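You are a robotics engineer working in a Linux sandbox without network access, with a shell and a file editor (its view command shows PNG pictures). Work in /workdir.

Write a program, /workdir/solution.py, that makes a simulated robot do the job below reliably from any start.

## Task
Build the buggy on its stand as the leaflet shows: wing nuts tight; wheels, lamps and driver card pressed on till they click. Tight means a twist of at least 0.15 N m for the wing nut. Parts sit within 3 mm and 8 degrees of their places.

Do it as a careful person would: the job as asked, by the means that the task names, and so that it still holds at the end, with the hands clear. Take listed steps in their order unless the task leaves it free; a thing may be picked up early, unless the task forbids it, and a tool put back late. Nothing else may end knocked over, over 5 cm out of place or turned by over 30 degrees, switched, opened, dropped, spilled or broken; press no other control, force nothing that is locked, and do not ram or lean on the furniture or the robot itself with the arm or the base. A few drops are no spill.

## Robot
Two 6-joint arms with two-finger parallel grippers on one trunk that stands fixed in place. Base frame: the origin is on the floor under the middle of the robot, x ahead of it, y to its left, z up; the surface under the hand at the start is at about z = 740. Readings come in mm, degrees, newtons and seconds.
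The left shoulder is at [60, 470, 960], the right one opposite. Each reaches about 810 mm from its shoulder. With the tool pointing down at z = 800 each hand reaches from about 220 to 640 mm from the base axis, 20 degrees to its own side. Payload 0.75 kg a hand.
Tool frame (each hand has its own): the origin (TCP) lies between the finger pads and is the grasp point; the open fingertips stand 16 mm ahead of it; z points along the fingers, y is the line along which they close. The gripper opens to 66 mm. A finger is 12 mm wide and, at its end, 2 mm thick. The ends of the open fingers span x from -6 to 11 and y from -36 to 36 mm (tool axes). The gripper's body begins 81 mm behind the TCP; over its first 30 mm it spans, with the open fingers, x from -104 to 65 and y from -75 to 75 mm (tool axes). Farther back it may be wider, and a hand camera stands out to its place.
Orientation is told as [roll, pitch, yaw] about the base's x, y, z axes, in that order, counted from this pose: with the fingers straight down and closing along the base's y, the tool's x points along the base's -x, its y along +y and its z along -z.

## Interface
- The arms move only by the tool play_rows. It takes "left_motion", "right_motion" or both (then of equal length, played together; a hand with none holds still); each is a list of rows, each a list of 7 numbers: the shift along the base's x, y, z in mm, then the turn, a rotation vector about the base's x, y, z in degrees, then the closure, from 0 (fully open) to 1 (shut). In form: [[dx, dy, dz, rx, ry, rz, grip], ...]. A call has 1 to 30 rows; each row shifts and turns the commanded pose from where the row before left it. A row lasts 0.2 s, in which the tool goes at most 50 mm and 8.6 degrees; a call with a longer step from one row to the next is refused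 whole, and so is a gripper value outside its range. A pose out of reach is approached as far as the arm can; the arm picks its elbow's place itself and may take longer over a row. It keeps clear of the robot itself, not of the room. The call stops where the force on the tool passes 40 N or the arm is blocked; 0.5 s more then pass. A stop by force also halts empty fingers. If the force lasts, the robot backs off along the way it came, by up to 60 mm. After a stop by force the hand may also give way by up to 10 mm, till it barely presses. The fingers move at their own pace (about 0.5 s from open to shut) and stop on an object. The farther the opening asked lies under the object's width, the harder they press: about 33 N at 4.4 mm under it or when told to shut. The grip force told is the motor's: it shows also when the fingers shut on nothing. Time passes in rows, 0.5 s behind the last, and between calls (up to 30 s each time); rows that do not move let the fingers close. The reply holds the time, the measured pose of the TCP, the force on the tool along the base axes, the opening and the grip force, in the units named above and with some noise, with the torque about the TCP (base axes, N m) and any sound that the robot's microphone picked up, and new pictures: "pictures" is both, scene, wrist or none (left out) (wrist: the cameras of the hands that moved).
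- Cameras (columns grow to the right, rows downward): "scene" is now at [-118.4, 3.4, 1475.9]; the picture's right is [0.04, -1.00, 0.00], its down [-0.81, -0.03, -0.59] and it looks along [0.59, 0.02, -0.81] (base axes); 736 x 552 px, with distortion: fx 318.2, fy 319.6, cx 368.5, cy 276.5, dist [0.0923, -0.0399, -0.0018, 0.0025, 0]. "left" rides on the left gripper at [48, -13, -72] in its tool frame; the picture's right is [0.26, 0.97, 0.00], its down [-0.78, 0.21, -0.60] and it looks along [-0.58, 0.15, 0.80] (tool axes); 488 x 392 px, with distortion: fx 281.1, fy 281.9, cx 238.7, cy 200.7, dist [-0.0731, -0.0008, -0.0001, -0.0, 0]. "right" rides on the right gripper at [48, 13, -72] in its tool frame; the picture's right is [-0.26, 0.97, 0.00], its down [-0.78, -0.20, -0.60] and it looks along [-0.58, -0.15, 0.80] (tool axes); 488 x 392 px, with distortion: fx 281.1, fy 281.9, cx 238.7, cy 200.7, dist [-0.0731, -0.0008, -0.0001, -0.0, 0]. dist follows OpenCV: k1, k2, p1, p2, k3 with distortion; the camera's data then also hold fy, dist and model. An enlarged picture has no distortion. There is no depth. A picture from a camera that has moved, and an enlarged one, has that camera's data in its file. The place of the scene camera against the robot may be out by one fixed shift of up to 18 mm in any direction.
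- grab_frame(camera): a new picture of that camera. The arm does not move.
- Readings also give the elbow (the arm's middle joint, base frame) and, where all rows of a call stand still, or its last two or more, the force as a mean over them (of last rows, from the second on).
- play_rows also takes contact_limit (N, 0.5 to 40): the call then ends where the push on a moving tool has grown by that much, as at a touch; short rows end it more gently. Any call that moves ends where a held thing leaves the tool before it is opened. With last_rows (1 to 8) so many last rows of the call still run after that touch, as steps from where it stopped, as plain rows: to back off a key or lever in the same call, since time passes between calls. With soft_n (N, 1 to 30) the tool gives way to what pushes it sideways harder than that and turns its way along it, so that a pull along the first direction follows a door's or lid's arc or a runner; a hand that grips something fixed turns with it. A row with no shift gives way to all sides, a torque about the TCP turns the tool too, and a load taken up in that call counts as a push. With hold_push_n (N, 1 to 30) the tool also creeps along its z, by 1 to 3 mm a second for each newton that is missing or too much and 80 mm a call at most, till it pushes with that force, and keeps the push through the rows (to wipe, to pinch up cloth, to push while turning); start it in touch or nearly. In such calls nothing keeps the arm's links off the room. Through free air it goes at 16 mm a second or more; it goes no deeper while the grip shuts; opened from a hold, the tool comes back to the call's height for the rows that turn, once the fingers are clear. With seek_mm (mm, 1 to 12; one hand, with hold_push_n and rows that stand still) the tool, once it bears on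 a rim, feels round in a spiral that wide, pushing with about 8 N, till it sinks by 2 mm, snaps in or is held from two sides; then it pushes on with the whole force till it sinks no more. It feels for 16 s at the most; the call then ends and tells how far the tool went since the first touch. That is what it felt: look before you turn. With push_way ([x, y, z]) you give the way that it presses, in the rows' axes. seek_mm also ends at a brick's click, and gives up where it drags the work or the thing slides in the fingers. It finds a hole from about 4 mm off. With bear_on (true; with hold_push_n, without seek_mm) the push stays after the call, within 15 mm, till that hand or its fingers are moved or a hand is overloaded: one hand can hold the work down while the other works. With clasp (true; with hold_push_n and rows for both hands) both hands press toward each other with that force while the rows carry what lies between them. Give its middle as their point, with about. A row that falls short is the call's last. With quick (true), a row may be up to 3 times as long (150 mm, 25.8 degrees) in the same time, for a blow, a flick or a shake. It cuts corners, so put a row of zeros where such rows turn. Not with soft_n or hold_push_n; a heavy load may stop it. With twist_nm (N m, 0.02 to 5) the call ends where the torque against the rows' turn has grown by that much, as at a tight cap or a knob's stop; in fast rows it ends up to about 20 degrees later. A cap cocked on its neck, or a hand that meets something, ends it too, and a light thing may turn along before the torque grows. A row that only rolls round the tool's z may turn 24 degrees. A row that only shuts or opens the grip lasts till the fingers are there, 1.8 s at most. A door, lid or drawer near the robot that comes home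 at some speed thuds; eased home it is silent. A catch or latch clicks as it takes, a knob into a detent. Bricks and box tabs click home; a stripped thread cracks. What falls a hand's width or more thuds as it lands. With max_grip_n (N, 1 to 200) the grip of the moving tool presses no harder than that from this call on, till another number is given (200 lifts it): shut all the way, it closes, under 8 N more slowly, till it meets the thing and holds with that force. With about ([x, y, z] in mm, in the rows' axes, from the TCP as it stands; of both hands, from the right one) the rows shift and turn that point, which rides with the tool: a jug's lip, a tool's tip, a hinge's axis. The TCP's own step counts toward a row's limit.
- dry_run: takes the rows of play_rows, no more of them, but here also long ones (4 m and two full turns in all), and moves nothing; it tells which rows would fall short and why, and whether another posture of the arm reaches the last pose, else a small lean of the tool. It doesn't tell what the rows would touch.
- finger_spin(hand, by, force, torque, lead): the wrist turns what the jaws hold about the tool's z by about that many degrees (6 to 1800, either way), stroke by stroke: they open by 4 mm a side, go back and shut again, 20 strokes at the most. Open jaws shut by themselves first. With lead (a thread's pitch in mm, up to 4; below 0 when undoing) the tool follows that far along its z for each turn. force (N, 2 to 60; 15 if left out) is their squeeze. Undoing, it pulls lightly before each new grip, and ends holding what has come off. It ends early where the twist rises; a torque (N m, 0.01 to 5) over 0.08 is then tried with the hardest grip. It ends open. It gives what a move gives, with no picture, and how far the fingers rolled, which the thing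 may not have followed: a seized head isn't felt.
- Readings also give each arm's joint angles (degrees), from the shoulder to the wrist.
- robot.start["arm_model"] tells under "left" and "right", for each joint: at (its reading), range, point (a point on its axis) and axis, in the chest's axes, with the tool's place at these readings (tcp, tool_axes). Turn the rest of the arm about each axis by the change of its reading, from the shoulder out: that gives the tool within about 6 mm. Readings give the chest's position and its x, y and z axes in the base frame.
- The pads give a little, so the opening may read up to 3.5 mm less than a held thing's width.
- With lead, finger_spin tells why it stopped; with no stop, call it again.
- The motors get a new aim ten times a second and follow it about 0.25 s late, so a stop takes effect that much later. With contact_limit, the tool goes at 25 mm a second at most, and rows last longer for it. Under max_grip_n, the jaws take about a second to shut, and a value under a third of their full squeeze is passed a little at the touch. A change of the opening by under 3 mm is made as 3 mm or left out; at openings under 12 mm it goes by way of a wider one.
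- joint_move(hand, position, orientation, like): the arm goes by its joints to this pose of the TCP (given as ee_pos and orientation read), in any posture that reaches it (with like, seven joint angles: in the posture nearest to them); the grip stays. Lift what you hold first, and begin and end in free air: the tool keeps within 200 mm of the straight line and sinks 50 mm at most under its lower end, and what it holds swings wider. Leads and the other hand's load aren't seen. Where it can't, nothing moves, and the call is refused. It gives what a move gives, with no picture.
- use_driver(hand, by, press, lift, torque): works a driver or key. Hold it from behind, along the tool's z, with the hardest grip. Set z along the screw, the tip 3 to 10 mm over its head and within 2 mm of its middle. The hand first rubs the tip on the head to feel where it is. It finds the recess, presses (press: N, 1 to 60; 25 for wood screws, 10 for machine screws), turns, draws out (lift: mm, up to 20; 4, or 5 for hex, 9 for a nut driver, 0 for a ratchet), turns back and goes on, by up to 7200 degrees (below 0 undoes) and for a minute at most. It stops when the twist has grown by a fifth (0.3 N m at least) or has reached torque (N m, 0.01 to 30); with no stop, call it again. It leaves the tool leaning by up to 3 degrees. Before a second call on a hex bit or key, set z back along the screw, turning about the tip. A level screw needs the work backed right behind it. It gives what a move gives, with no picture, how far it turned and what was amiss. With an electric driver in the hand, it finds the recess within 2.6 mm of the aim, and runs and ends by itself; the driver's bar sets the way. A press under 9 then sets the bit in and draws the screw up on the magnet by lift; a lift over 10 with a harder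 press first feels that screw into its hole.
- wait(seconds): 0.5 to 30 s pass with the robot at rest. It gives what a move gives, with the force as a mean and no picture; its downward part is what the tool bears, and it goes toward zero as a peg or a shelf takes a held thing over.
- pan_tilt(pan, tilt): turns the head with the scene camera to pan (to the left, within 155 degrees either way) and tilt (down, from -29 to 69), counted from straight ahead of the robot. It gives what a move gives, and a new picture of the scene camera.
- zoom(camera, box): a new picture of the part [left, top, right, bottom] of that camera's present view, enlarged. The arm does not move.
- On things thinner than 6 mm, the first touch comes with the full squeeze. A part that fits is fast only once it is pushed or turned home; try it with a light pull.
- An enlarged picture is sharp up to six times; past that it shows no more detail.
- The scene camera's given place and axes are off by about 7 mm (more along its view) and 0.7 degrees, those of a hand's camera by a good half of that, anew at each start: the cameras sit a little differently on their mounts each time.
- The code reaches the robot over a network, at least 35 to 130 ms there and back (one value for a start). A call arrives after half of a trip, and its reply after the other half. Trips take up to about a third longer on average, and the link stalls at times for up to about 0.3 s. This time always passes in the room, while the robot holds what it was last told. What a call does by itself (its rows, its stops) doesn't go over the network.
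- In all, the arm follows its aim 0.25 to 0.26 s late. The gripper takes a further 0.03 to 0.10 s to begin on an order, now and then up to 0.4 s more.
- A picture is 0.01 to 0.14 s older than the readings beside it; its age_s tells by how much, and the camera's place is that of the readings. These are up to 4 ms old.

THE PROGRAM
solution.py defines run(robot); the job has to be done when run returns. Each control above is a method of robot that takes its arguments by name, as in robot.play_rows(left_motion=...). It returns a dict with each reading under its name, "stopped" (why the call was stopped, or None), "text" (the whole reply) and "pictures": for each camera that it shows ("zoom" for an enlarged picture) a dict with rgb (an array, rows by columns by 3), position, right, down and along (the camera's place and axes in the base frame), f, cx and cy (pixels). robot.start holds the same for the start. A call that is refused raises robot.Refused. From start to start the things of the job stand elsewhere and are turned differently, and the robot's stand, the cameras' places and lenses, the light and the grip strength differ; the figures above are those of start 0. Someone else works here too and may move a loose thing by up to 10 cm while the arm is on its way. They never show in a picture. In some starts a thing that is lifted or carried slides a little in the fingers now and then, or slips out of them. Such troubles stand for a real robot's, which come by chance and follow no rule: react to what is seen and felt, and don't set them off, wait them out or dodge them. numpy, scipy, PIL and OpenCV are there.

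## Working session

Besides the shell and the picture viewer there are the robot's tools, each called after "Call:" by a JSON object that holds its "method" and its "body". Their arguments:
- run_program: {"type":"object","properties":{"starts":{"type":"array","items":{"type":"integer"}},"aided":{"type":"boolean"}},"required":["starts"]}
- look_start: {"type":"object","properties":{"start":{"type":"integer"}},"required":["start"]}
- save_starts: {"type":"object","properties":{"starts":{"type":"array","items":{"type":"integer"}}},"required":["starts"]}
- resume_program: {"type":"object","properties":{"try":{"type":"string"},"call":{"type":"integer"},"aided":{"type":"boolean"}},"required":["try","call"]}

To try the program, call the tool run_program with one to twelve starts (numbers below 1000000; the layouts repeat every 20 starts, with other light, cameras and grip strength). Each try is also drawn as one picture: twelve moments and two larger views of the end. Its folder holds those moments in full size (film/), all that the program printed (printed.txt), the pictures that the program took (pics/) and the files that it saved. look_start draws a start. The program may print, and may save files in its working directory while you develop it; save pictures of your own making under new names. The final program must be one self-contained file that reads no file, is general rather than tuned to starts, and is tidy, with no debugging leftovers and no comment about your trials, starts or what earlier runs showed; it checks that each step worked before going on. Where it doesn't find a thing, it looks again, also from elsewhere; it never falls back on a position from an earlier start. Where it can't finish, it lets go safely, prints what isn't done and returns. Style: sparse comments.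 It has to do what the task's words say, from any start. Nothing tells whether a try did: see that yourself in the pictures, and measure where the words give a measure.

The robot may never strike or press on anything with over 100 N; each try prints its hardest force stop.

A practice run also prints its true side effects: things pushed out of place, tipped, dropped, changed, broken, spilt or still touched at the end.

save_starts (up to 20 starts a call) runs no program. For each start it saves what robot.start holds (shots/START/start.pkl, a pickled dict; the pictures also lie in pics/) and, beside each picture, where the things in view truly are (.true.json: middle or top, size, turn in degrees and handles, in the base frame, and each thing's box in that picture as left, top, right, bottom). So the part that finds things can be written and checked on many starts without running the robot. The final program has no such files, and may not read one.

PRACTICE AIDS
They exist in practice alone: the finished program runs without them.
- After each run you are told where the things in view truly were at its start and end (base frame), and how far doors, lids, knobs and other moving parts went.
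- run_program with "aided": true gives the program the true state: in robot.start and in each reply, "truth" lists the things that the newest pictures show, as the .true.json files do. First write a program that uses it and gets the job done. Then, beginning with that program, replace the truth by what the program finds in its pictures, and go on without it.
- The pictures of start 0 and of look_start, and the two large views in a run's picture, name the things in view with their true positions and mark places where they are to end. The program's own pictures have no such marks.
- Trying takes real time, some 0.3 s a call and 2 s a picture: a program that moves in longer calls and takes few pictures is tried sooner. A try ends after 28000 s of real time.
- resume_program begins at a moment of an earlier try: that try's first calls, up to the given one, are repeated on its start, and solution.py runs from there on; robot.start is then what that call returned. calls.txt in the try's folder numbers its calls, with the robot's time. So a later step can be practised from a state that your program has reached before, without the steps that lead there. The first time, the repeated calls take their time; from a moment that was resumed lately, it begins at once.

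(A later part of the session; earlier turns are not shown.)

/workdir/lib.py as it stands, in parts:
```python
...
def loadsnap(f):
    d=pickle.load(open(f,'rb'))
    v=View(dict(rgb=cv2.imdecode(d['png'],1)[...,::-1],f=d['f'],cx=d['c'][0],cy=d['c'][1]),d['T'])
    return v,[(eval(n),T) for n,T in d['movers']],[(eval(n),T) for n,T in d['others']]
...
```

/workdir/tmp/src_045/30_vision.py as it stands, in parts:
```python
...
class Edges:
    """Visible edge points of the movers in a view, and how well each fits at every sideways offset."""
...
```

```bash
cd /workdir; cat src/60_plan.py; sed -n 1,191p src/40_models.py | grep -n -A28 "^MOTOR\|^class Kind"; cat t84.py
```

```text
# ---------------------------------------------------------------- planning

# What stands round the board: the leaflet, the cloth and the wall; and the robot's own trunk, in the base frame.
ROOM = Shape([box(200, 400, -290, 290, TABLE_Z, 320, WHITE), box(130, 400, -650, -450, TABLE_Z, 50, TEAL),
              box(-400, 500, 670, 800, TABLE_Z, 800, WHITE)])
TRUNK = Shape([box(-300, 180, -650, 650, 700, 835, DARK)] + [rod((60, 470 * s), 85, 835, 1000, DARK) for s in BOTH])
REGRASP = 5.0
# The share of the usual margins that is still asked for once a part is in the hand.
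HELD = 0.3


class Grasps:
    """All the ways to pinch a kind of part: tool poses in the part's frame, widths and costs."""
    made = {}

    def __init__(self, kind):
        poses, widths, costs = [], [], []
        for point, axis, width, past in kind.pinches:
            first = unit(np.cross(axis, X if abs(axis[2]) > 0.9 else Z))
            for y in (axis, -axis):
                for R in turns(axis, 7.5):
                    R = np.array([np.cross(y, R @ first), y, R @ first]).T
                    G = pose(point - R @ (TIP - Z * past), R)
                    if hand_room(G, width + 1, [(kind.shape, np.eye(4))], HELD) > 0:
                        aside = norm(point - kind.shape.solids[0].centre) / kind.shape.radius
                        poses.append(G)
                        widths.append(width)
                        end_on = 0 if kind.axis is None else (R[:, 2] @ kind.axis) ** 2 + 4 * (axis @ kind.axis) ** 2
                        flimsy = 1.5 * (3 - past) if kind is MAST else 4.0 * (np.abs(axis).max() < 0.99)
                        if kind is CARD and axis is Y:
                            flimsy = 1.2 * max(0, 4.5 - past * abs(R[0, 2]) - 5 * abs(R[0, 0])) ** 2
                        costs.append(2 * aside ** 2 + end_on + flimsy)
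        self.G, self.width, self.cost = np.array(poses), np.array(widths), np.array(costs)

    @classmethod
    def of(cls, kind):
        if kind not in cls.made:
            cls.made[kind] = cls(kind)
        return cls.made[kind]


def strain(arm, T, spare=1.0):
    """How awkward these tool poses are for an arm: infinite where it cannot take them with so much to spare."""
    q, d = inverse(arm.side, arm.board @ T)
    sight = -(T[..., 2, :3] @ unit(TIP - LENS))
    cost = (np.maximum(d - 545, 0) / 24) ** 2 + (np.maximum(0.8 - sight, 0) / 0.2) ** 2 + 1.5 * (1 + T[..., 2, 2])
    cost += (np.maximum(25 - q[..., 4], 0) / 8) ** 2 + (np.maximum(abs(q[..., 5]) - 110, 0) / 50) ** 2
    possible = within(q, d, np.multiply.outer(spare, vec(6, 2.5, 4, 20, 6, 17)), 603 - 6 * spare)
    return np.where(possible & (sight > 0.1), cost, np.inf)


def lowest(T, opening, spare):
    """The level of the hand's lowest corner, less its slack, for many poses."""
    parts = [(PALM.points, 0)] + [(FINGERS[s].points, s * T[:, 2, 1] * opening / 2) for s in BOTH]
    return T[:, 2, 3] + np.min([(T[:, 2, :3] @ P.T - np.outer(spare, hand_slack(P))).min(1) + aside for P, aside in parts], 0)


def cramp(room):
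    """The cost of having only so much room."""
    return 0.35 * np.maximum(4 - room, 0) ** 1.5 + 2 * np.maximum(1.6 - room, 0)


class Stance:
    """A tool pose at a part, with the opening and the way by which the empty fingers come or go."""

    def __init__(self, T, opening, back, room):
        self.T, self.opening, self.back, self.cost = T, opening, back, cramp(room)
        self.room = room  #dev


def stance(arm, T, width, own, things, way=None, travel=8.0, spare=1.0):
    """The roomiest stance at tool pose T, or None. The part, held, moves `travel` against `way` from there."""
    def room(U, opening, against):
        return hand_room(U, opening, against, spare)

    carried = shifted(T, -travel * (-Z if way is None else way))
    least = min(room(T, width + 5, things), room(carried, width + 1, things))
    if least < 0.7 * spare or not np.isfinite(strain(arm, carried, spare)):
        return None
    backs = [Z, unit(Z - T[:3, 2]), -T[:3, 2]]
    if any(apply(U, shape.points)[:, 2].max() > apply(T, TIP)[2] + 35 for shape, U in own):
        backs.reverse()
    for opening in (min(width + 16, WIDE), min(width + 10, WIDE), width + 5):
        if opening > width + 5 and room(T, opening, things) < least - 0.7:
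            continue
        for back in backs:
            if all(room(shifted(T, back * d), opening, things * (d > 0) + own) > spare for d in (0, 7, 16, 30, 55)):
                return Stance(T, opening, back, least)
    return None


class Leg:
    """One carry: the arm takes the part as at `take` and leaves it at the pose `to` as at `leave`."""

    def __init__(self, arm, width, take, leave, to, last, cost):
        self.arm, self.width, self.take, self.leave, self.to, self.last, self.cost = arm, width, take, leave, to, last, cost


def free_spots(kind, things, near=None):
    """Poses in which a part can be set down on the mat; with `near`, only at a few roomy spots near that point."""
    spots = [vec(x, y, 0) for x, ys in ((-133, (0, 60, 130, 210, 300)), (-60, (95, 180, 280, 370)), (20, (110, 190, 270)))
             for y in {s * y for y in ys for s in BOTH}]
    if near is not None:
        others = [apply(T, shape.centre) for shape, T in things if shape.radius < 60]
        spots = sorted(spots, key=lambda at: norm(at - near) + 10 * max([0] + [80 - norm(at - p) for p in others]))[:5]
    found = []
    for rest, R in enumerate(kind.rests[:kind.steady]):
        upright = [S for S in kind.twins if R[2, :3] @ S[:3, :3] @ R[2, :3] > 0.99]
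        outline = apply(R, kind.outline)
        outline = outline[outline[:, 2] < outline[:, 2].min() + 12] * (1, 1, 0) + Z * 6
        for at in spots:
            for yaw in np.arange(0, 360 / len(upright), 15):
                P = apply(pose(at, about_z(yaw)), outline)
                if (np.abs(P[:, :2]) < MAT - 3).all() and clearance(P, things) > 5.9:
                    found.append(lying(kind, rest, at, yaw))
    return np.array(found).reshape(-1, 4, 4)


class Planner:
    """Finds the easiest way to bring a part from `start` to one of the goals, by regrasps if need be.

    An entry is one grasp by one arm at one place. Node 0 is the start, node 1 the goals, the others are spots on the mat.
    With `held`, a grasp and its width, the part is in the first arm's hand.
    """
    SKEWS = [(0, 0)] + [(tilt, twist) for tilt in (0, 8, -8, 16, -16) for twist in (0, 12, -12, 24, -24) if tilt or twist]

    def __init__(self, kind, arms, things, held=None, shun=lambda arm, T, node: 0, spare=1.0):
        self.kind, self.arms, self.things, self.held, self.shun = kind, arms, things, held, shun
        table = Grasps.of(kind)
        self.G, self.width, self.extra, self.spare = table.G, table.width, table.cost, np.full(len(table.G), spare)
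        if held:
            self.G, self.width = np.r_[self.G, [held[0]]], np.r_[self.width, held[1]]
            self.extra, self.spare = np.r_[self.extra, 0], np.r_[self.spare, HELD]
        self.places, self.rows, self.seen = [], [], {}

    def grasps(self, k, skew):
        """A hand may come askew to a light part, which turns as the fingers shut."""
        tilt, twist = self.SKEWS[skew]
        G = self.G[k] @ motion(vec(0, 0, 0, tilt, 0, twist), TIP)
        G[..., :3, 3] -= G[..., :3, 2] * self.width[k][..., None] / 2 * abs(tilt) * RAD
        return G

    def add(self, poses, nodes, floor, skew=0):
        twins, count = self.kind.twins, len(self.G)
        poses, nodes = np.repeat(poses, len(twins), 0) @ np.tile(twins, (len(poses), 1, 1)), np.repeat(nodes, len(twins))
        levels, group = np.unique(poses[:, 2].round(3), axis=0, return_inverse=True)
        G, (tilt, twist) = self.grasps(np.arange(count), skew), self.SKEWS[skew]
        keys = np.einsum('kji,kj->ki', G[:, :3, :3], self.kind.keys.mean(0) - G[:, :3, 3]) - LENS
        blind = keys @ GAZE < 0.87 * np.linalg.norm(keys, axis=1)
        for j in range(len(levels)):
            i = np.nonzero(group.ravel() == j)[0]
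            room = lowest(poses[i[0]] @ G, self.width + 5, self.spare) - floor
            k = np.nonzero(room > 0.7 * self.spare)[0]
            for a, arm in enumerate(self.arms):
                cost = strain(arm, poses[i, None] @ G[k], self.spare[k]) + self.extra[k] / 2
                cost += (skew > 0) + (tilt / 8) ** 2 + 0.7 * (twist / 12) ** 2
                seated = 1.5 * (1 + G[k, :3, 2] @ poses[i[0], 2, :3]) + np.where(blind[k] & self.seating, np.inf, 0)
                seated += 3.5 * arm.pulls(self.entry[0])
                cost += np.select([nodes[i, None] > 1, nodes[i, None] > 0], [REGRASP / 2, seated])
                ii, kk = np.nonzero(np.isfinite(cost) & ~(bool(self.held and a) & (k == count - 1)))
                self.rows.append(np.c_[len(self.places) + i[ii], nodes[i[ii]], a * count + k[kk], cost[ii, kk], ii * 0 + skew,
                                       cramp(room[k[kk]])])
        self.places.extend(poses)

    def check(self, row):
        place, node, (a, k) = self.places[int(row[0])], int(row[1]), divmod(int(row[2]), len(self.G))
        T = place @ self.grasps(k, int(row[4]))
        key = (a, node, self.spare[k], *T[:3].round(1).ravel())
        if key not in self.seen:
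            entry = self.entry if node == 1 else (None, 8)
            self.seen[key] = stance(self.arms[a], T, self.width[k], [(self.kind.shape, place)], self.things, *entry, self.spare[k])
        return self.seen[key]

    def solve(self, best):
        """The first leg of the best chain of entries, unless `best` is better. Stances are checked as they come up."""
        E = np.concatenate(self.rows)
        node, key, cost = E[:, 1].astype(int), E[:, 2].astype(int), E[:, 3] + E[:, 5]
        checked = (node == 0) & bool(self.held)
        for turn in range(400):
            # The longer the search, the less is hoped of what has not been checked.
            path = cheapest(node, key, cost + 0.01 * turn * ~checked)
            todo, total = [i for i in path if not checked[i]], cost[path].sum()
            if not path or best and total >= best.cost:
                break
            if not todo:
                a, k = divmod(key[path[0]], len(self.G))
                leg = Leg(self.arms[a], self.width[k], None if self.held else self.check(E[path[0]]), self.check(E[path[1]]),
                          self.places[int(E[path[1], 0])], len(path) == 2, total)
                leg.skew = inv(self.G[k]) @ self.grasps(k, int(E[path[0], 4]))
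                leg.info = [(self.arms[key[i] // len(self.G)].name[0], round(cost[i], 1), E[i]) for i in path], self.places, self.G  #dev
                return leg
            alike = [np.nonzero((node == node[i]) & ~checked & (abs(cost - cost[i]) < 1e-6 + 0.02 * turn))[0][:24]
                     for i in todo if node[i] <= self.seating]
            for i in np.unique(np.concatenate(alike + [todo])):
                s, checked[i] = self.check(E[i]), True
                cost[i] = np.inf if s is None else E[i, 3] + s.cost + self.shun(self.arms[key[i] // len(self.G)], s.T, node[i])
        return best

    def plan(self, start, goals, way=-Z, travel=0.0):
        self.entry, self.seating = (way, travel + 3), travel > 0
        floor = 0 if (abs(apply(start, self.kind.shape.centre)[:2]) < MAT - 25).all() else TABLE_Z
        self.add(np.array(goals), np.ones(len(goals)), 0)
        if self.held:
            self.rows.append(np.array([[0, 0, len(self.G) - 1, 0, 0, 0]]))
        else:
            self.add(start[None], np.zeros(1), floor)
        best = self.solve(None)
        if best is None or best.cost > REGRASP + 3:
            spots = free_spots(self.kind, self.things)
            self.add(spots, np.arange(len(spots)) + 2, 0)
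            best = self.solve(best)
        if not self.held and (best is None or best.take.cost + float(strain(best.arm, best.take.T)) > 5):
            for skew in range(1, len(self.SKEWS)):
                self.add(start[None], np.zeros(1), floor, skew)
            best = self.solve(best)
        return best


def cheapest(node, key, cost):
    """The cheapest chain of entries from node 0 to node 1; entries with the same key are joined by a carry."""
    value = np.full(max(node.max(initial=0), 1) + 1, np.inf)
    value[1] = 0
    for _ in range(3 if len(value) > 2 else 1):
        onward = np.full(key.max(initial=0) + 1, np.inf)
        landing = np.where(node > 0, cost + value[node], np.inf)
        np.minimum.at(onward, key, landing)
        leaving = cost + onward[key]
        value[:] = np.inf
        np.minimum.at(value, node, leaving)
        value[1] = 0
    path, at = [], 0
    while at != 1 and np.isfinite(value[0]) and len(path) < 6:
        i = np.where(node == at, leaving, np.inf).argmin()
        j = np.where(key == key[i], landing, np.inf).argmin()
        path, at = path + [i, j], node[j]
    return path
65:class Kind:
66-    """A type of part.
67-
68-    rests: the ways it lies on a flat, of which the first `steady` are fit to set it down in.
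69-    pinches: (point, closing axis, width, how far the fingertips pass the point).
70-    twins: turns that leave it the same.
71-    keys: the points that have to line up with its seat.
72-    """
73-
74-    def __init__(self, name, solids, rests, steady, pinches, twins=(np.eye(3),), axis=None, keys=((0, 0, 0),), **looks):
75-        self.name, self.steady, self.pinches, self.axis = name, steady, pinches, axis
76-        self.shape = Shape(solids, **looks)
77-        self.twins, self.keys = np.array([pose(R=R) for R in twins]), vec(*keys)
78-        self.outline = skin(box(*np.c_[self.shape.lo, self.shape.hi].ravel(), DARK), 6)
79-        self.rests = [pose(-(R @ solids[0].centre) * (1, 1, 0) - Z * (self.shape.points @ R[2]).min(), R) for R in rests]
80-
81-    def turn(self, A, B):
82-        """The least angle between two poses of such a part."""
83-        trace = np.einsum('ij,nji->n', A[:3, :3].T @ B[:3, :3], self.twins[:, :3, :3]).max()
84-        return math.degrees(math.acos(np.clip((trace - 1) / 2, -1, 1)))
85-
86-
87-def make_motor():
88-    t = np.linspace(-1, 1, 5) * math.asin(0.77)
89-    can = [(10 * s * math.sin(a), 10 * s * math.cos(a)) for s in BOTH for a in t]
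90-    solids = [rounded(-10.9, 26, 9.35, -11.2, 11.2, 1.2, YELLOW), box(42.7, 46.1, -8.3, 8.3, -10.2, 10.2, WHITE, trust=0.4),
91-              prism(can, 26, 45, (138, 152, 162), 'x', curved=True, trust=0.4),
92-              prism(can, 45, 50.2, (150, 154, 156), 'x', curved=True, trust=0.4),
93-              rod((0, 0), 4.5, 50.2, 52.4, (150, 154, 156), 'x', sides=12, trust=0.3),
--
161:MOTOR, NUT, WHEEL, LAMP = make_motor(), make_nut(), make_wheel(), make_lamp()
162-CARD, BATTERY, MAST = make_card(), make_battery(), make_mast()
163-BAR = make_plank('clamp bar', 8, 42, 3, [(0, 3), (13.55, 2.65), (-13.55, 2.65)], TEAL)
164-BUMPER = make_plank('bumper', 9, 46, 6, [(30, 3.15), (-30, 3.15)], GREY)
165-
166-
167-class Seat:
168-    """Where a part belongs on the chassis: it enters along `way` and goes in by `travel`.
169-
170-    room: its sideways play. ledge: how deep it may still be caught. drop: how far it may be left to fall.
171-    """
172-
173-    def __init__(self, name, kind, at, travel, R=None, way=-Z, click=False, drop=0.0, room=0.5, ledge=0.0):
174-        self.name, self.kind, self.T, self.travel, self.way, self.click = name, kind, pose(at, R), travel, way, click
175-        self.drop, self.room, self.ledge = drop, room, ledge
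176-        self.part, self.fast = None, False
177-
178-
179-def make_seats():
180-    """The seats in the leaflet's order."""
181-    ends, sides = {1: 'rear', -1: 'front'}, {1: 'left', -1: 'right'}
182-    corners = [(a, b, f'{ends[a]} {sides[b]}') for a in BOTH for b in BOTH]
183-    seats = [Seat(f'{name} motor', MOTOR, (a * 62.6, b * 33.2, 11.2), 5.6, np.diag([-a, b, -a * b]), room=1.2) for a, b, name in corners]
184-    seats += [Seat(f'{ends[a]} clamp bar', BAR, (a * 55.5, 0, 25.4), 16.6) for a in BOTH]
185-    seats += [Seat(f'{ends[a]} wing nut', NUT, (a * 55.5, 0, 28.4), 10.6, drop=6) for a in BOTH]
186-    seats += [Seat(f'{name} wheel', WHEEL, (a * 62.6, b * 56.8, 11.2), 8.5, np.diag([b, b, 1]), -b * Y, True)
187-              for a, b, name in corners]
188-    seats.append(Seat('bumper', BUMPER, (-94.7, 0, 6), 18.5, drop=8))
189-    seats += [Seat(f'{sides[b]} lamp', LAMP, (-94.7, b * 30, 12), 6.5, click=True) for b in BOTH]
from lib import *
cell=ck('045_start63/ck_204.pkl'); seat=cell.seats[2]
for p in cell.loose(MOTOR): print(p.T, p.sure)
p=max(cell.loose(MOTOR),key=lambda p:p.centre[2])
things=cell.obstacles(p); G=Grasps.of(MOTOR)
for arm in cell.arms:
    res=[]
    for k,g in enumerate(G.G):
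        T=p.T@g; s=float(strain(arm,T,HELD))
        if np.isfinite(s):
            res.append((hand_room(T,G.width[k]+5,things,HELD),s,G.width[k],apply(g,TIP),angle(T[:3,2],-Z)))
    res.sort(key=lambda r:-r[0])
    print(arm.name,len(res))
    for r in res[:8]: print('  ',np.round(r[:3],2),r[3],round(r[4]))
import time
for s in (seat,None):
    t=time.time(); leg=make_plan(cell,p,s); print(leg and (leg.arm.name,leg.cost,leg.last,leg.take.room),time.time()-t)
print(len(cell.failures))
```

```bash
cd /workdir; sed -n 87,160p src/40_models.py; ./r - <<'EOF'
from lib import *
for r in ('045_start52','045_start54','039_start45','039_start48'):
    P=[]
    for f in sorted(glob.glob('/workdir/runs/'+r+'/dbg/*_nut.pkl')):
        v,m,o=loadsnap(f); e=Edges(v,m,o,6,300); P.append(round(float(e.weight.sum())) if e.n else 0)
    print(r,P)
EOF
```

```text
def make_motor():
    t = np.linspace(-1, 1, 5) * math.asin(0.77)
    can = [(10 * s * math.sin(a), 10 * s * math.cos(a)) for s in BOTH for a in t]
    solids = [rounded(-10.9, 26, 9.35, -11.2, 11.2, 1.2, YELLOW), box(42.7, 46.1, -8.3, 8.3, -10.2, 10.2, WHITE, trust=0.4),
              prism(can, 26, 45, (138, 152, 162), 'x', curved=True, trust=0.4),
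              prism(can, 45, 50.2, (150, 154, 156), 'x', curved=True, trust=0.4),
              rod((0, 0), 4.5, 50.2, 52.4, (150, 154, 156), 'x', sides=12, trust=0.3),
              rod((0, 0), 4.2, 9.35, 14.5, (180, 135, 20), 'y', sides=16),
              lathe((0, 0), [(2.7, 14.5), (2.7, 22), (2, 23.2)], (195, 190, 190), 'y', sides=12)]
    pinches = [((x, 0, z), Y, 18.7, 0) for x, h in ((13, 2), (20, 2), (21, 5.5), (-6, 6.5)) for z in (-h, h)]
    pinches += [((35.5, 0, 0), Y, 15.4, 1), ((18, 0, 0), Z, 22.4, 2)]
    return Kind('motor', solids, [np.eye(3), rot(X * 180), rot(X * 90), rot(Y * -90), rot(X * -55), rot(X * -125)], 3, pinches,
                keys=[(-10, 0, 0), (46, 0, 0)])


def make_plank(name, hx, hy, hz, holes, colour):
    solids = [block(0, 0, hx, hy, -hz, hz, colour)] + [rod((0, y), r, -hz - 0.02, hz + 0.02, HOLE, sides=16) for y, r in holes]
    pinches = [((0, y, 0), X, 2 * hx, 1.5) for y in (0, 8, -8, 20, -20, 32, -32)] + [((0, 0, 0), Z, 2 * hz, 1.5)]
    pinches += [((0, y, 0), unit(vec(hx, 0, z)), 2 * math.hypot(hx, hz), 2.5) for y in (0, hy - 7, 7 - hy) for z in (-hz, hz)]
    return Kind(name, solids, [np.eye(3), rot(Y * 90), rot(Y * 34)], 2, pinches,
                [np.eye(3), rot(X * 180), rot(Y * 180), rot(Z * 180)], keys=[(0, y, 0) for y, _ in holes[-2:]])


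def make_nut():
    wing = [(5, 1.2), (7, 1.2), (14, 7.2), (14, 15), (10.2, 16), (4.2, 7.2)]
    solids = [rod((0, 0), 5.8, 0, 7.2, STEEL, sides=16), rod((0, 0), 2.8, -0.02, 7.22, STEEL, sides=16)]
    solids += [prism([(s * x, z) for x, z in wing], -1.2, 1.2, STEEL, 'y') for s in BOTH]
    rests = [np.eye(3), rot(X * 90), rot(X * 113), rot(Y * 130.6)]
    pinches = [((0, 0, 10.5), X, 28, 0.7), ((0, 0, 4.5), Y, 11.2, 0.5)]
    return Kind('wing nut', solids, rests, 2, pinches, turns(Z, 180), shiny=True, spikes=[(s * 12, 0, 14, 1.5) for s in BOTH])


def make_wheel():
    solids = [rod((0, 0), 6.8, -8.9, 8.8, RED, 'y', sides=16), rod((0, 0), 22.4, 5.5, 8.9, RED, 'y', sides=32),
              rod((0, 0), 3.2, -8.92, -8.8, (60, 18, 20), 'y', sides=12, trust=0.5)]
    for k in range(12):
        t = (k + np.linspace(0, 1, 4)) * 30 * RAD
        arc = np.c_[np.cos(t), np.sin(t)]
        solids.append(prism(np.r_[arc * 26.05, arc[[3, 0]] * 22.3], -7.8, 7.8, TYRE, 'y', curved=True))
    return Kind('wheel', solids, [rot(X * -90), np.eye(3), rot(X * 87)], 1, [((0, 0, 0), X, 52, 4)], turns(Y, 15), axis=Y)


def make_lamp():
    solids = [rod((0, 0), 6.9, 0, 8.85, (198, 196, 192)),
              lathe((0, 0), [(6.85, 8.85), (6.5, 12), (5.55, 15), (3.6, 17), (1, 17.8)], AMBER, sides=16)]
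    pinches = [((0, 0, 7.5), Y, 14, 1.5), ((0, 0, 8.9), Z, 17.8, 2.5)]
    return Kind('lamp', solids, [np.eye(3), rot(Y * 90)], 2, pinches, turns(Z, 15), axis=Z)


def make_card():
    solids = [block(0, 0, 0.8, 15, 0, 42.2, GREEN), block(0, 0, 6, 10, 22, 39.9, (66, 66, 72))]
    solids += [block(0, k * 4.08, 0.83, 1.3, 0.9, 9.1, GOLD, trust=0.5) for k in range(-3, 4)]
    pinches = [((0, 0, 31), X, 12, 1.5)] + [((0, 0, z), Y, 30, past) for z in (31, 24) for past in (0.7, 2, 3.6)]
    return Kind('driver card', solids, [rot(Y * 90), rot(Y * 103), rot(X * 90)], 1, pinches, turns(Z, 180),
                keys=[(0, 15, 0), (0, -15, 0)], shiny=True, spikes=[(0, s * 14, 41.3, 0.8) for s in BOTH])


def make_battery():
    solids = [rounded(-8.65, 8.65, 13.1, 0, 44.3, 0.65, (30, 36, 48)), block(0, 0, 8.68, 12.4, 30.8, 43.6, (30, 115, 70))]
    solids += [rod((0, s * 6.5), 3.4, 44.3, 47.7, (130, 128, 126), sides=12) for s in BOTH]
    pinches = [((0, 0, z), axis, width, 1) for z in (24, 36) for axis, width in ((X, 17.4), (Y, 26.2))]
    return Kind('battery', solids, [np.eye(3), rot(Y * 90), rot(X * 90)], 3, pinches, turns(Z, 180),
                keys=[(0, 13, 0), (0, -13, 0)], shiny=True)


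def make_mast():
    solids = [rod((0, 0), 4, 0, 104.5, (135, 122, 92), sides=16), rod((0, 0), 4.05, 82, 102, PINK, sides=16, trust=0.4),
              box(4, 30, -0.5, 0.5, 82, 102, PINK)]
    pinches = [((0, 0, z), R @ X, 8, 3) for z in (36, 66) for R in turns(Z, 15, 180)]
    pinches += [((0, 0, z), X, 8, past) for z in (50, 66) for past in (1.5, 0.3, -1)]
    spikes = [(0, 0, z, 4) for z in range(4, 104, 4)] + [(x, 0, z, 0.5) for x in (12, 21, 30) for z in (82, 92, 102)]
    return Kind('flag mast', solids, [rot(X * 90), rot(X * -90), np.eye(3)], 2, pinches, spikes=spikes)


045_start52 [110, 107, 107, 107, 114, 105, 103, 105, 103, 103, 104, 97, 99, 100, 107, 111, 111, 99, 102, 99, 103, 104, 101, 101, 103, 99, 104, 101, 100, 100, 95]
045_start54 [100, 100, 96, 99, 99, 99, 99, 99, 99, 94, 100, 93, 94, 90, 111, 98, 94, 98, 94, 103, 100, 97, 95, 100, 94, 100, 99, 93, 81, 104, 111]
039_start45 [100, 92, 93, 96, 97, 92, 93, 93, 93, 93, 92, 91, 89, 96, 93, 99, 92, 92, 100, 99, 99, 94, 94, 94, 95, 94, 96, 87, 93, 99]
039_start48 [112, 107, 110, 107, 114, 106, 106, 102, 105, 104, 106, 100, 101, 99, 113, 109, 102, 100, 110, 109, 105, 107, 105, 103, 108, 107, 102, 90, 96, 105]
```

```bash
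cd /workdir; cat src/81_fit.py
```

```text
# ---------------------------------------------------------------- fitting parts

# A part that seems to stand out of its seat by less than this is home.
HOME = 2.8


class Thumb:
    """A free hand's fingertips, to push along `way` on the handiest of some points."""
    POSTURES = np.array([about_z(yaw) @ about_y(-lean) @ DOWN @ about_z(roll) for lean in (0, 12, 25, 38, 50, 62)
                         for yaw in range(0, 360 if lean else 1, 15) for roll in range(0, 360, 30)])

    def __init__(self, cell, arms, points, way, opening=0.0, clear=4.0):
        self.way, self.opening, R = way, opening, self.POSTURES
        corners = vec(*[(x, s * (opening / 2 + 1.5), 0) for x in (-5, 5) for s in BOTH])
        past = (way @ R @ corners.T).max(1)
        T, found = np.tile(np.eye(4), (len(R), 1, 1)), []
        for rank, point in enumerate(points):
            T[:, :3, :3], T[:, :3, 3] = R, point - R @ TIP - np.outer(past, way)
            for arm in arms:
                cost = strain(arm, T) + 1.5 * (1 - R[:, :, 2] @ way) + 0.3 * past + 0.1 * rank
                found += [(cost[i], arm, T[i].copy()) for i in np.argsort(cost)[:3000 // len(points)] if np.isfinite(cost[i])]
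        best, things = (np.inf,), cell.obstacles()
        for cost, arm, T in sorted(found, key=lambda f: f[0]):
            if cost > best[0]:
                break
            other, before = cell.other(arm), shifted(T, -way * clear)
            short = clear - hand_room(before, opening, things, 1, clear)
            busy = other.part or other.braced is not None
            apart = hand_room(before, opening, other.body() + [(PALM, other.tool)], 0, 110) if busy and short < 3 else 110
            if short < 3 and apart > 30:
                best = min(best, (cost + 0.35 * short ** 1.5 + (110 - apart) / 40, arm, T), key=lambda b: b[0])
        if len(best) == 1:
            raise Trouble('no fingertip gets to where it has to press')
        self.arm, self.T = best[1:]
        dev.note('thumb', self.arm.name, best[0], apply(self.T, TIP), 'lean', angle(self.T[:3, 2], -Z))  #dev

    def come(self):
        arm, way, T = self.arm, self.way, self.T
        arm.closure = 1 - self.opening / WIDE
        arm.travel(shifted(T, Z * 16 - way * 14))
        arm.look()
        arm.glide(shifted(T, -way * 14), shifted(T, -way * 7), pace=6)
        arm.look()
        arm.glide(shifted(T, -way * 3), pace=4)
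        arm.settle(shifted(T, -way * 2), -way)
        arm.creep(way * 3.5)
        dev.note('thumb off', between(T, arm.tool, apply(T, TIP)))  #dev

    def push(self, force):
        return self.arm.push(force, apply(self.T, TIP))

    def leave(self):
        self.arm.relax()
        self.arm.glide(shifted(self.T, -self.way * 12), shifted(self.T, Z * 18 - self.way * 16), pace=8)


def press(cell, arm, way, at, room, most):
    """Pushes ever harder till something clicks or the hand has gone on by `room`."""
    clicks, start = cell.clicks, apply(arm.tool, TIP)
    for force in range(3, most + 1, 3):
        stopped = arm.push(way * force, at)
        dev.note('push', force, 'gone', apply(arm.tool, TIP) - start, 'F', arm.force)  #dev
        if stopped or cell.clicks > clicks or force > 3 and (apply(arm.tool, TIP) - start) @ way > room:
            break
    arm.relax()


def hold_board(cell, arm, x):
    """Sets the fingertips of a free hand on the mat."""
    edge = TABLE_TOP.lo[0] + cell.table[0, 3]
    for ys in ((215, 180, 250, 290), (330, 360, 300)):
        spots = [vec(max(x + dx, edge), y * arm.side, 0) for dx in (0, -25, 25, -50, -75) for y in ys]
        try:
            helper = Thumb(cell, [arm], spots, -Z, clear=9)
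            helper.come()
            return helper
        except Trouble as trouble:  #dev
            dev.note('TROUBLE helper', trouble); arm.rise()  #dev
        except Trouble:
            arm.rise()
    raise Trouble('the board cannot be held')


def press_level(cell, arm, way, room):
    """Presses a wheel on till it clicks. The board lies loose, so the other hand holds it; the chassis is kept from rising."""
    clicks, at, level = cell.clicks, arm.load[:3, 3], apply(arm.tool, TIP)[2]
    helper, hold, down = hold_board(cell, cell.other(arm), at[0]), 0.0, 6.0 * arm.pulls(way)
    start = apply(arm.tool, TIP) - apply(helper.arm.tool, TIP)
    for force in range(3, 31, 3):
        hold = np.clip(hold + 0.8 * (28 - helper.arm.force[2]), 5, 22)
        if helper.push(-Z * hold - way * np.clip(force - 6, 0, 16) / 2) or cell.clicks > clicks:
            break
        stopped, tip = arm.push(way * force - Z * (down + force / 8), at), apply(arm.tool, TIP)
        dev.note('push', force, 'down', down, 'hold', hold, 'gone', tip - apply(helper.arm.tool, TIP) - start, 'rise', tip[2] - level, 'F', arm.force, helper.arm.force, apply(helper.arm.tool, TIP) - apply(helper.T, TIP))  #dev
        if stopped or cell.clicks > clicks or (tip - apply(helper.arm.tool, TIP) - start) @ way > room + 6:
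            break
        down = min(down + 3 * max(tip[2] - level - 0.4, 0), 13)
    arm.relax()
    helper.leave()


def nearest_goal(kind, goal, T):
    """The pose nearest to T in which a part is at its goal."""
    best = max(goal @ kind.twins, key=lambda U: np.trace(U[:3, :3].T @ T[:3, :3]))
    if kind.axis is not None or kind is NUT:
        axis = best[:3, :3] @ (Z if kind is NUT else kind.axis)
        best = motion(np.r_[0, 0, 0, axis * (between(best, T)[3:] @ axis)], best[:3, 3]) @ best
    return best


class Fitting:
    """Brings the part in an arm's hand into its seat. Heights count from where it enters, against the seat's way."""

    def __init__(self, cell, arm, seat, leg):
        self.cell, self.arm, self.seat, self.way = cell, arm, seat, seat.way
        self.goal, self.leave, self.planned = shifted(leg.to, seat.way * seat.drop), leg.leave, arm.grasp
        self.end, self.unseen, self.lost, self.entered, self.turn = seat.drop - seat.travel, 0, 0, False, 0.0
        inward = self.goal[:3, :3].T @ self.way
        self.keys = seat.kind.keys + inward * (seat.kind.shape.points @ inward).max()

    @property
    def target(self):
        return motion(np.r_[0, 0, 0, self.way * self.turn], apply(self.goal, self.keys.mean(0))) @ self.goal

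    def at(self, height, aside=0.0):
        return shifted(self.target, aside - self.way * (self.seat.travel + height)) @ self.arm.grasp

    @property
    def offsets(self):
        return apply(self.arm.load, self.keys) - apply(self.target, self.keys) + self.way * self.seat.travel

    @property
    def height(self):
        return float(-self.offsets.mean(0) @ self.way)

    def state(self, tag):  #dev
        off = self.offsets  #dev
        dev.note('  ', tag, 'aside', (off - np.outer(off @ self.way, self.way)).mean(0), 'h', -off @ self.way, 'turn', between(self.goal, self.arm.load)[3:], 'F', self.arm.force)  #dev

    def measure(self):
        cell, arm, kind = self.cell, self.arm, self.seat.kind
        view = arm.look()
        self.unseen = 0 if follow_load(cell, arm, view) else self.unseen + 1
        self.lost = 0 if view.sure else self.lost + 1
        chassis = follow_chassis(cell, arm, view)
        self.goal = nearest_goal(kind, chassis @ self.seat.T, arm.load)
        dev.snap(view, arm.body()[2:] + [(CHASSIS, chassis)], [t for t in cell.things() if t[0] is not CHASSIS] + arm.body()[:2], 'ins')  #dev
        self.state('seen')  #dev

    def check_grasp(self):
        """A part that has slid in the fingers may no longer reach its seat."""
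        arm = self.arm
        if self.unseen > 2 or self.lost > 1:
            self.cell.failures.append((arm, self.at(self.end)))
            raise Trouble(f'the {self.seat.name} is not seen at its seat')
        if norm(between(self.planned, arm.grasp, apply(arm.grasp, TIP)) * (1, 1, 1, 0.3, 0.3, 0.3)) > 3:
            T, self.planned = self.at(self.end), arm.grasp
            leave = stance(arm, T, arm.width, arm.body(T)[2:], self.cell.obstacles(), self.way, 3 - self.end, HELD)
            if leave is None:
                raise Trouble(f'the {self.seat.name} has slid in the fingers')
            self.leave = leave

    def come(self):
        self.arm.travel(shifted(self.at(8), Z * 14))
        self.measure()

    def enter(self):
        """Tries lightly, again and again, till the part has gone in."""
        arm, way, depth = self.arm, self.way, self.seat.ledge + 1.2
        for attempt in range(20):
            self.check_grasp()
            slant = arm.slant(self.goal[:3, 3], way, BOTH[attempt // 6 % 2])
            aside = np.cross(way, self.cell.rng.normal(size=3)) * min(0.9, 0.07 * attempt)
            if len(self.keys) > 1:
                self.turn = self.cell.rng.normal() * min(1.1, 0.11 * attempt) / norm(self.keys[1] - self.keys[0]) / RAD
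            lift = [shifted(arm.tool, -way * 5)] if self.height < 3 else []
            arm.glide(*lift, self.at(0, aside - slant * 8), self.at(0, aside - slant * 4.5), pace=5)
            self.state('glide')  #dev
            if attempt % 3 == 0:
                self.measure()
            for _ in range(3):
                if self.height > 2.2:
                    arm.creep(arm.onward(aside - slant * max(1.4, self.height - 4) - self.offsets.mean(0), slant))
                    self.state('creep')  #dev
            step = arm.onward(aside - self.offsets.mean(0), slant)
            miss = self.offsets + step - aside
            if self.height > -depth and np.linalg.norm(np.cross(miss, way), axis=1).max() > self.seat.room + 0.6:
                continue
            arm.creep(step + way * (depth + 2))
            self.state('stroke')  #dev
            if self.height < -depth:
                self.measure()
                if self.height < -depth and not self.lost and self.lower():
                    dev.note('ENTERED', self.seat.name, attempt)  #dev
                    self.entered = True
                    return
        self.cell.failures.append((arm, self.at(self.end)))
        raise Trouble(f'the {self.seat.name} does not go in')

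    def lower(self):
        """Slides the part on as far as it goes freely. If it jams, draws it out again."""
        for beyond, short in ((1.5, 1.5), (3, 2), (4, 2.5)):
            self.arm.glide(self.at(self.end - beyond), pace=4)
            self.measure()
            if self.height < self.end + (4 if self.seat.click else short):
                return True
            if self.height > -1.6:
                break
        self.draw_back(3)
        return False

    def draw_back(self, height):
        self.arm.glide(shifted(self.arm.tool, -self.way * max(height - self.height, 1)), pace=4)


def insert(cell, arm, seat, leg):
    part, fitting, clicks = arm.part, Fitting(cell, arm, seat, leg), cell.clicks
    fitting.come()
    try:
        fitting.enter()
        dev.checkpoint(cell, 'entered', fitting=fitting, arm=arm)  #dev
        room = fitting.height - fitting.end + 4.5
        if seat.kind is WHEEL and cell.clicks == clicks:
            press_level(cell, arm, seat.way, room)
        elif seat.click and cell.clicks == clicks:
            press(cell, arm, seat.way, arm.load[:3, 3], room, 27)
    except Trouble as trouble:
        # A part that has gone in, or has left the fingers here, is looked for in its seat.
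        dev.note('trouble in insert', trouble)  #dev
        arm.relax()
        if arm.part and not fitting.entered:
            fitting.draw_back(8)
            raise
    part.T = nearest_goal(seat.kind, cell.chassis @ seat.T, arm.load)
    part.seat, seat.part, seat.fast = seat, part, seat.click and cell.clicks > clicks
    let_go(arm, fitting.leave)


def standing_out(cell, arm, seat):
    """Looks at a part in its seat. Returns how well it is seen, and by how much it stands out."""
    part, way, view, found = seat.part, seat.way, arm.look(), []
    goal = nearest_goal(seat.kind, follow_chassis(cell, arm, view) @ seat.T, part.T)
    for height in np.arange(0, seat.travel + 3, 4):
        T = shifted(goal, -way * height)
        fit = track(view, [(seat.kind.shape, T)], cell.things(part) + arm.body(), T[:3, 3], spread(0.8 + abs(way), 1.5), 300)
        off = apply(fit.M @ T, seat.kind.outline) - apply(goal, seat.kind.outline)
        out = float((-off @ way).mean() + (-off @ way).max()) / 2
        dev.note('PLACED', seat.name, between(goal, fit.M @ T), 'out', out, fit.quality, fit.points)  #dev
        if fit.quality > 0.38 and fit.points > 20 and norm(np.cross(off.mean(0), way)) < 2.5 and out > -3.5:
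            found.append((fit.quality - 0.06 * (height > 0), out))
            if fit.quality > 0.6:
                break
    dev.snap(view, [(seat.kind.shape, shifted(goal, -way * max(found, default=(0, 0))[1]))], cell.things(part) + arm.body(), 'placed')  #dev
    return max(found, default=(0, 0))


def examine(cell, arm, seat):
    """By how much a part stands out of its seat, seen from where the hand is and if need be from elsewhere."""
    part, home = seat.part, seat.travel if seat.kind is NUT else HOME
    seen = [standing_out(cell, arm, seat)]
    for arm in (arm, cell.other(arm)):
        if not any(quality > 0.48 and out < home for quality, out in seen):
            T = cell.vantage(arm, part.centre, 170)[0]
            if T is not None:
                arm.travel(T)
                seen.append(standing_out(cell, arm, seat))
    quality, out = max(seen, key=lambda s: s[0] - 0.1 * (s[1] > home))
    if not quality or out > max(home, seat.travel - 2):
        part.T, part.seat, seat.part, seat.fast = shifted(part.T, -seat.way * out), None, None, False
        raise Trouble(f'the {seat.name} is not in its seat')
    return out


def press_home(cell, seat, out):
    """Presses on a part that stands out of its seat or has not clicked. Returns the arm that did."""
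    kind, way, part, clicks = seat.kind, seat.way, seat.part, cell.clicks
    goal, part.T = part.T, shifted(part.T, -way * max(out, 0))
    centre = apply(part.T, kind.keys.mean(0))
    spot = centre + way * (((apply(part.T, kind.shape.points) - centre) @ way).min() if kind is not MAST else 0)
    try:
        thumb = Thumb(cell, cell.arms, [spot + Z * -0.7 * (kind is LAMP)], way, 5.0 * (kind is LAMP))
        thumb.come()
    finally:
        part.T = goal
    press(cell, thumb.arm, way, spot, out + 8, 30 if seat.click else 9)
    thumb.leave()
    seat.fast = seat.fast or seat.click and cell.clicks > clicks
    return thumb.arm


def press_wheel(cell, seat, out):
    """Takes a wheel that has not clicked by its tyre again, and presses it on. Returns the arm that did."""
    part, goal, clicks = seat.part, seat.part.T, cell.clicks
    part.T = shifted(goal, -seat.way * max(out, 0))
    try:
        leg = make_plan(cell, part, seat)
        if not leg:
            raise Trouble(f'there is no way to take the {seat.name}')
        arm, take = leg.arm, leg.take
        arm.closure = 1 - take.opening / WIDE
        arm.travel(shifted(take.T, take.back * 28 + Z * 8))
        arm.look()
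        close_on(cell, arm, part, leg)
        try:
            press_level(cell, arm, seat.way, out + 4.5)
        finally:
            arm.relax()
            let_go(arm, take)
    finally:
        part.T, seat.fast = goal, cell.clicks > clicks
    return arm


def seat_chassis(cell, arm):
    """A level push may leave the chassis riding on a wall of its stand; then it is nudged back. Returns the arm last used."""
    for _ in range(5):
        fit = fit_chassis(cell, arm, arm.look(), spread((0.8, 1.5, 1.2), (1.5, 0.5, 1.2)))
        T = fit.M @ cell.chassis
        side = 1 if T[2, 1] > 0 else -1
        dev.note('RISE', apply(T, Y * 46 * side)[2] - ON_STAND[2, 3], side)  #dev
        if fit.quality > 0.4 and fit.points > 100:
            if apply(T, Y * 46 * side)[2] < ON_STAND[2, 3] + 2.1:
                break
            ends = sorted((apply(T, vec(x, 46 * side, 3.5)) for x in (15, -15)), key=lambda p: -side * p[1])
            thumb = Thumb(cell, cell.arms, ends[:1], -side * Y)
            thumb.come()
            thumb.arm.creep(thumb.way * (side * ends[0][1] - 44))
            thumb.push(thumb.way * 4)
            dev.note('NUDGED', between(thumb.T, thumb.arm.tool), thumb.arm.force)  #dev
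            thumb.leave()
            arm = thumb.arm
        above = cell.vantage(arm, ON_STAND[:3, 3] + cell.rng.uniform(-30, 30, 3) * (1, 1, 0), 200)[0]
        if above is not None:
            arm.travel(above)
    return arm
```

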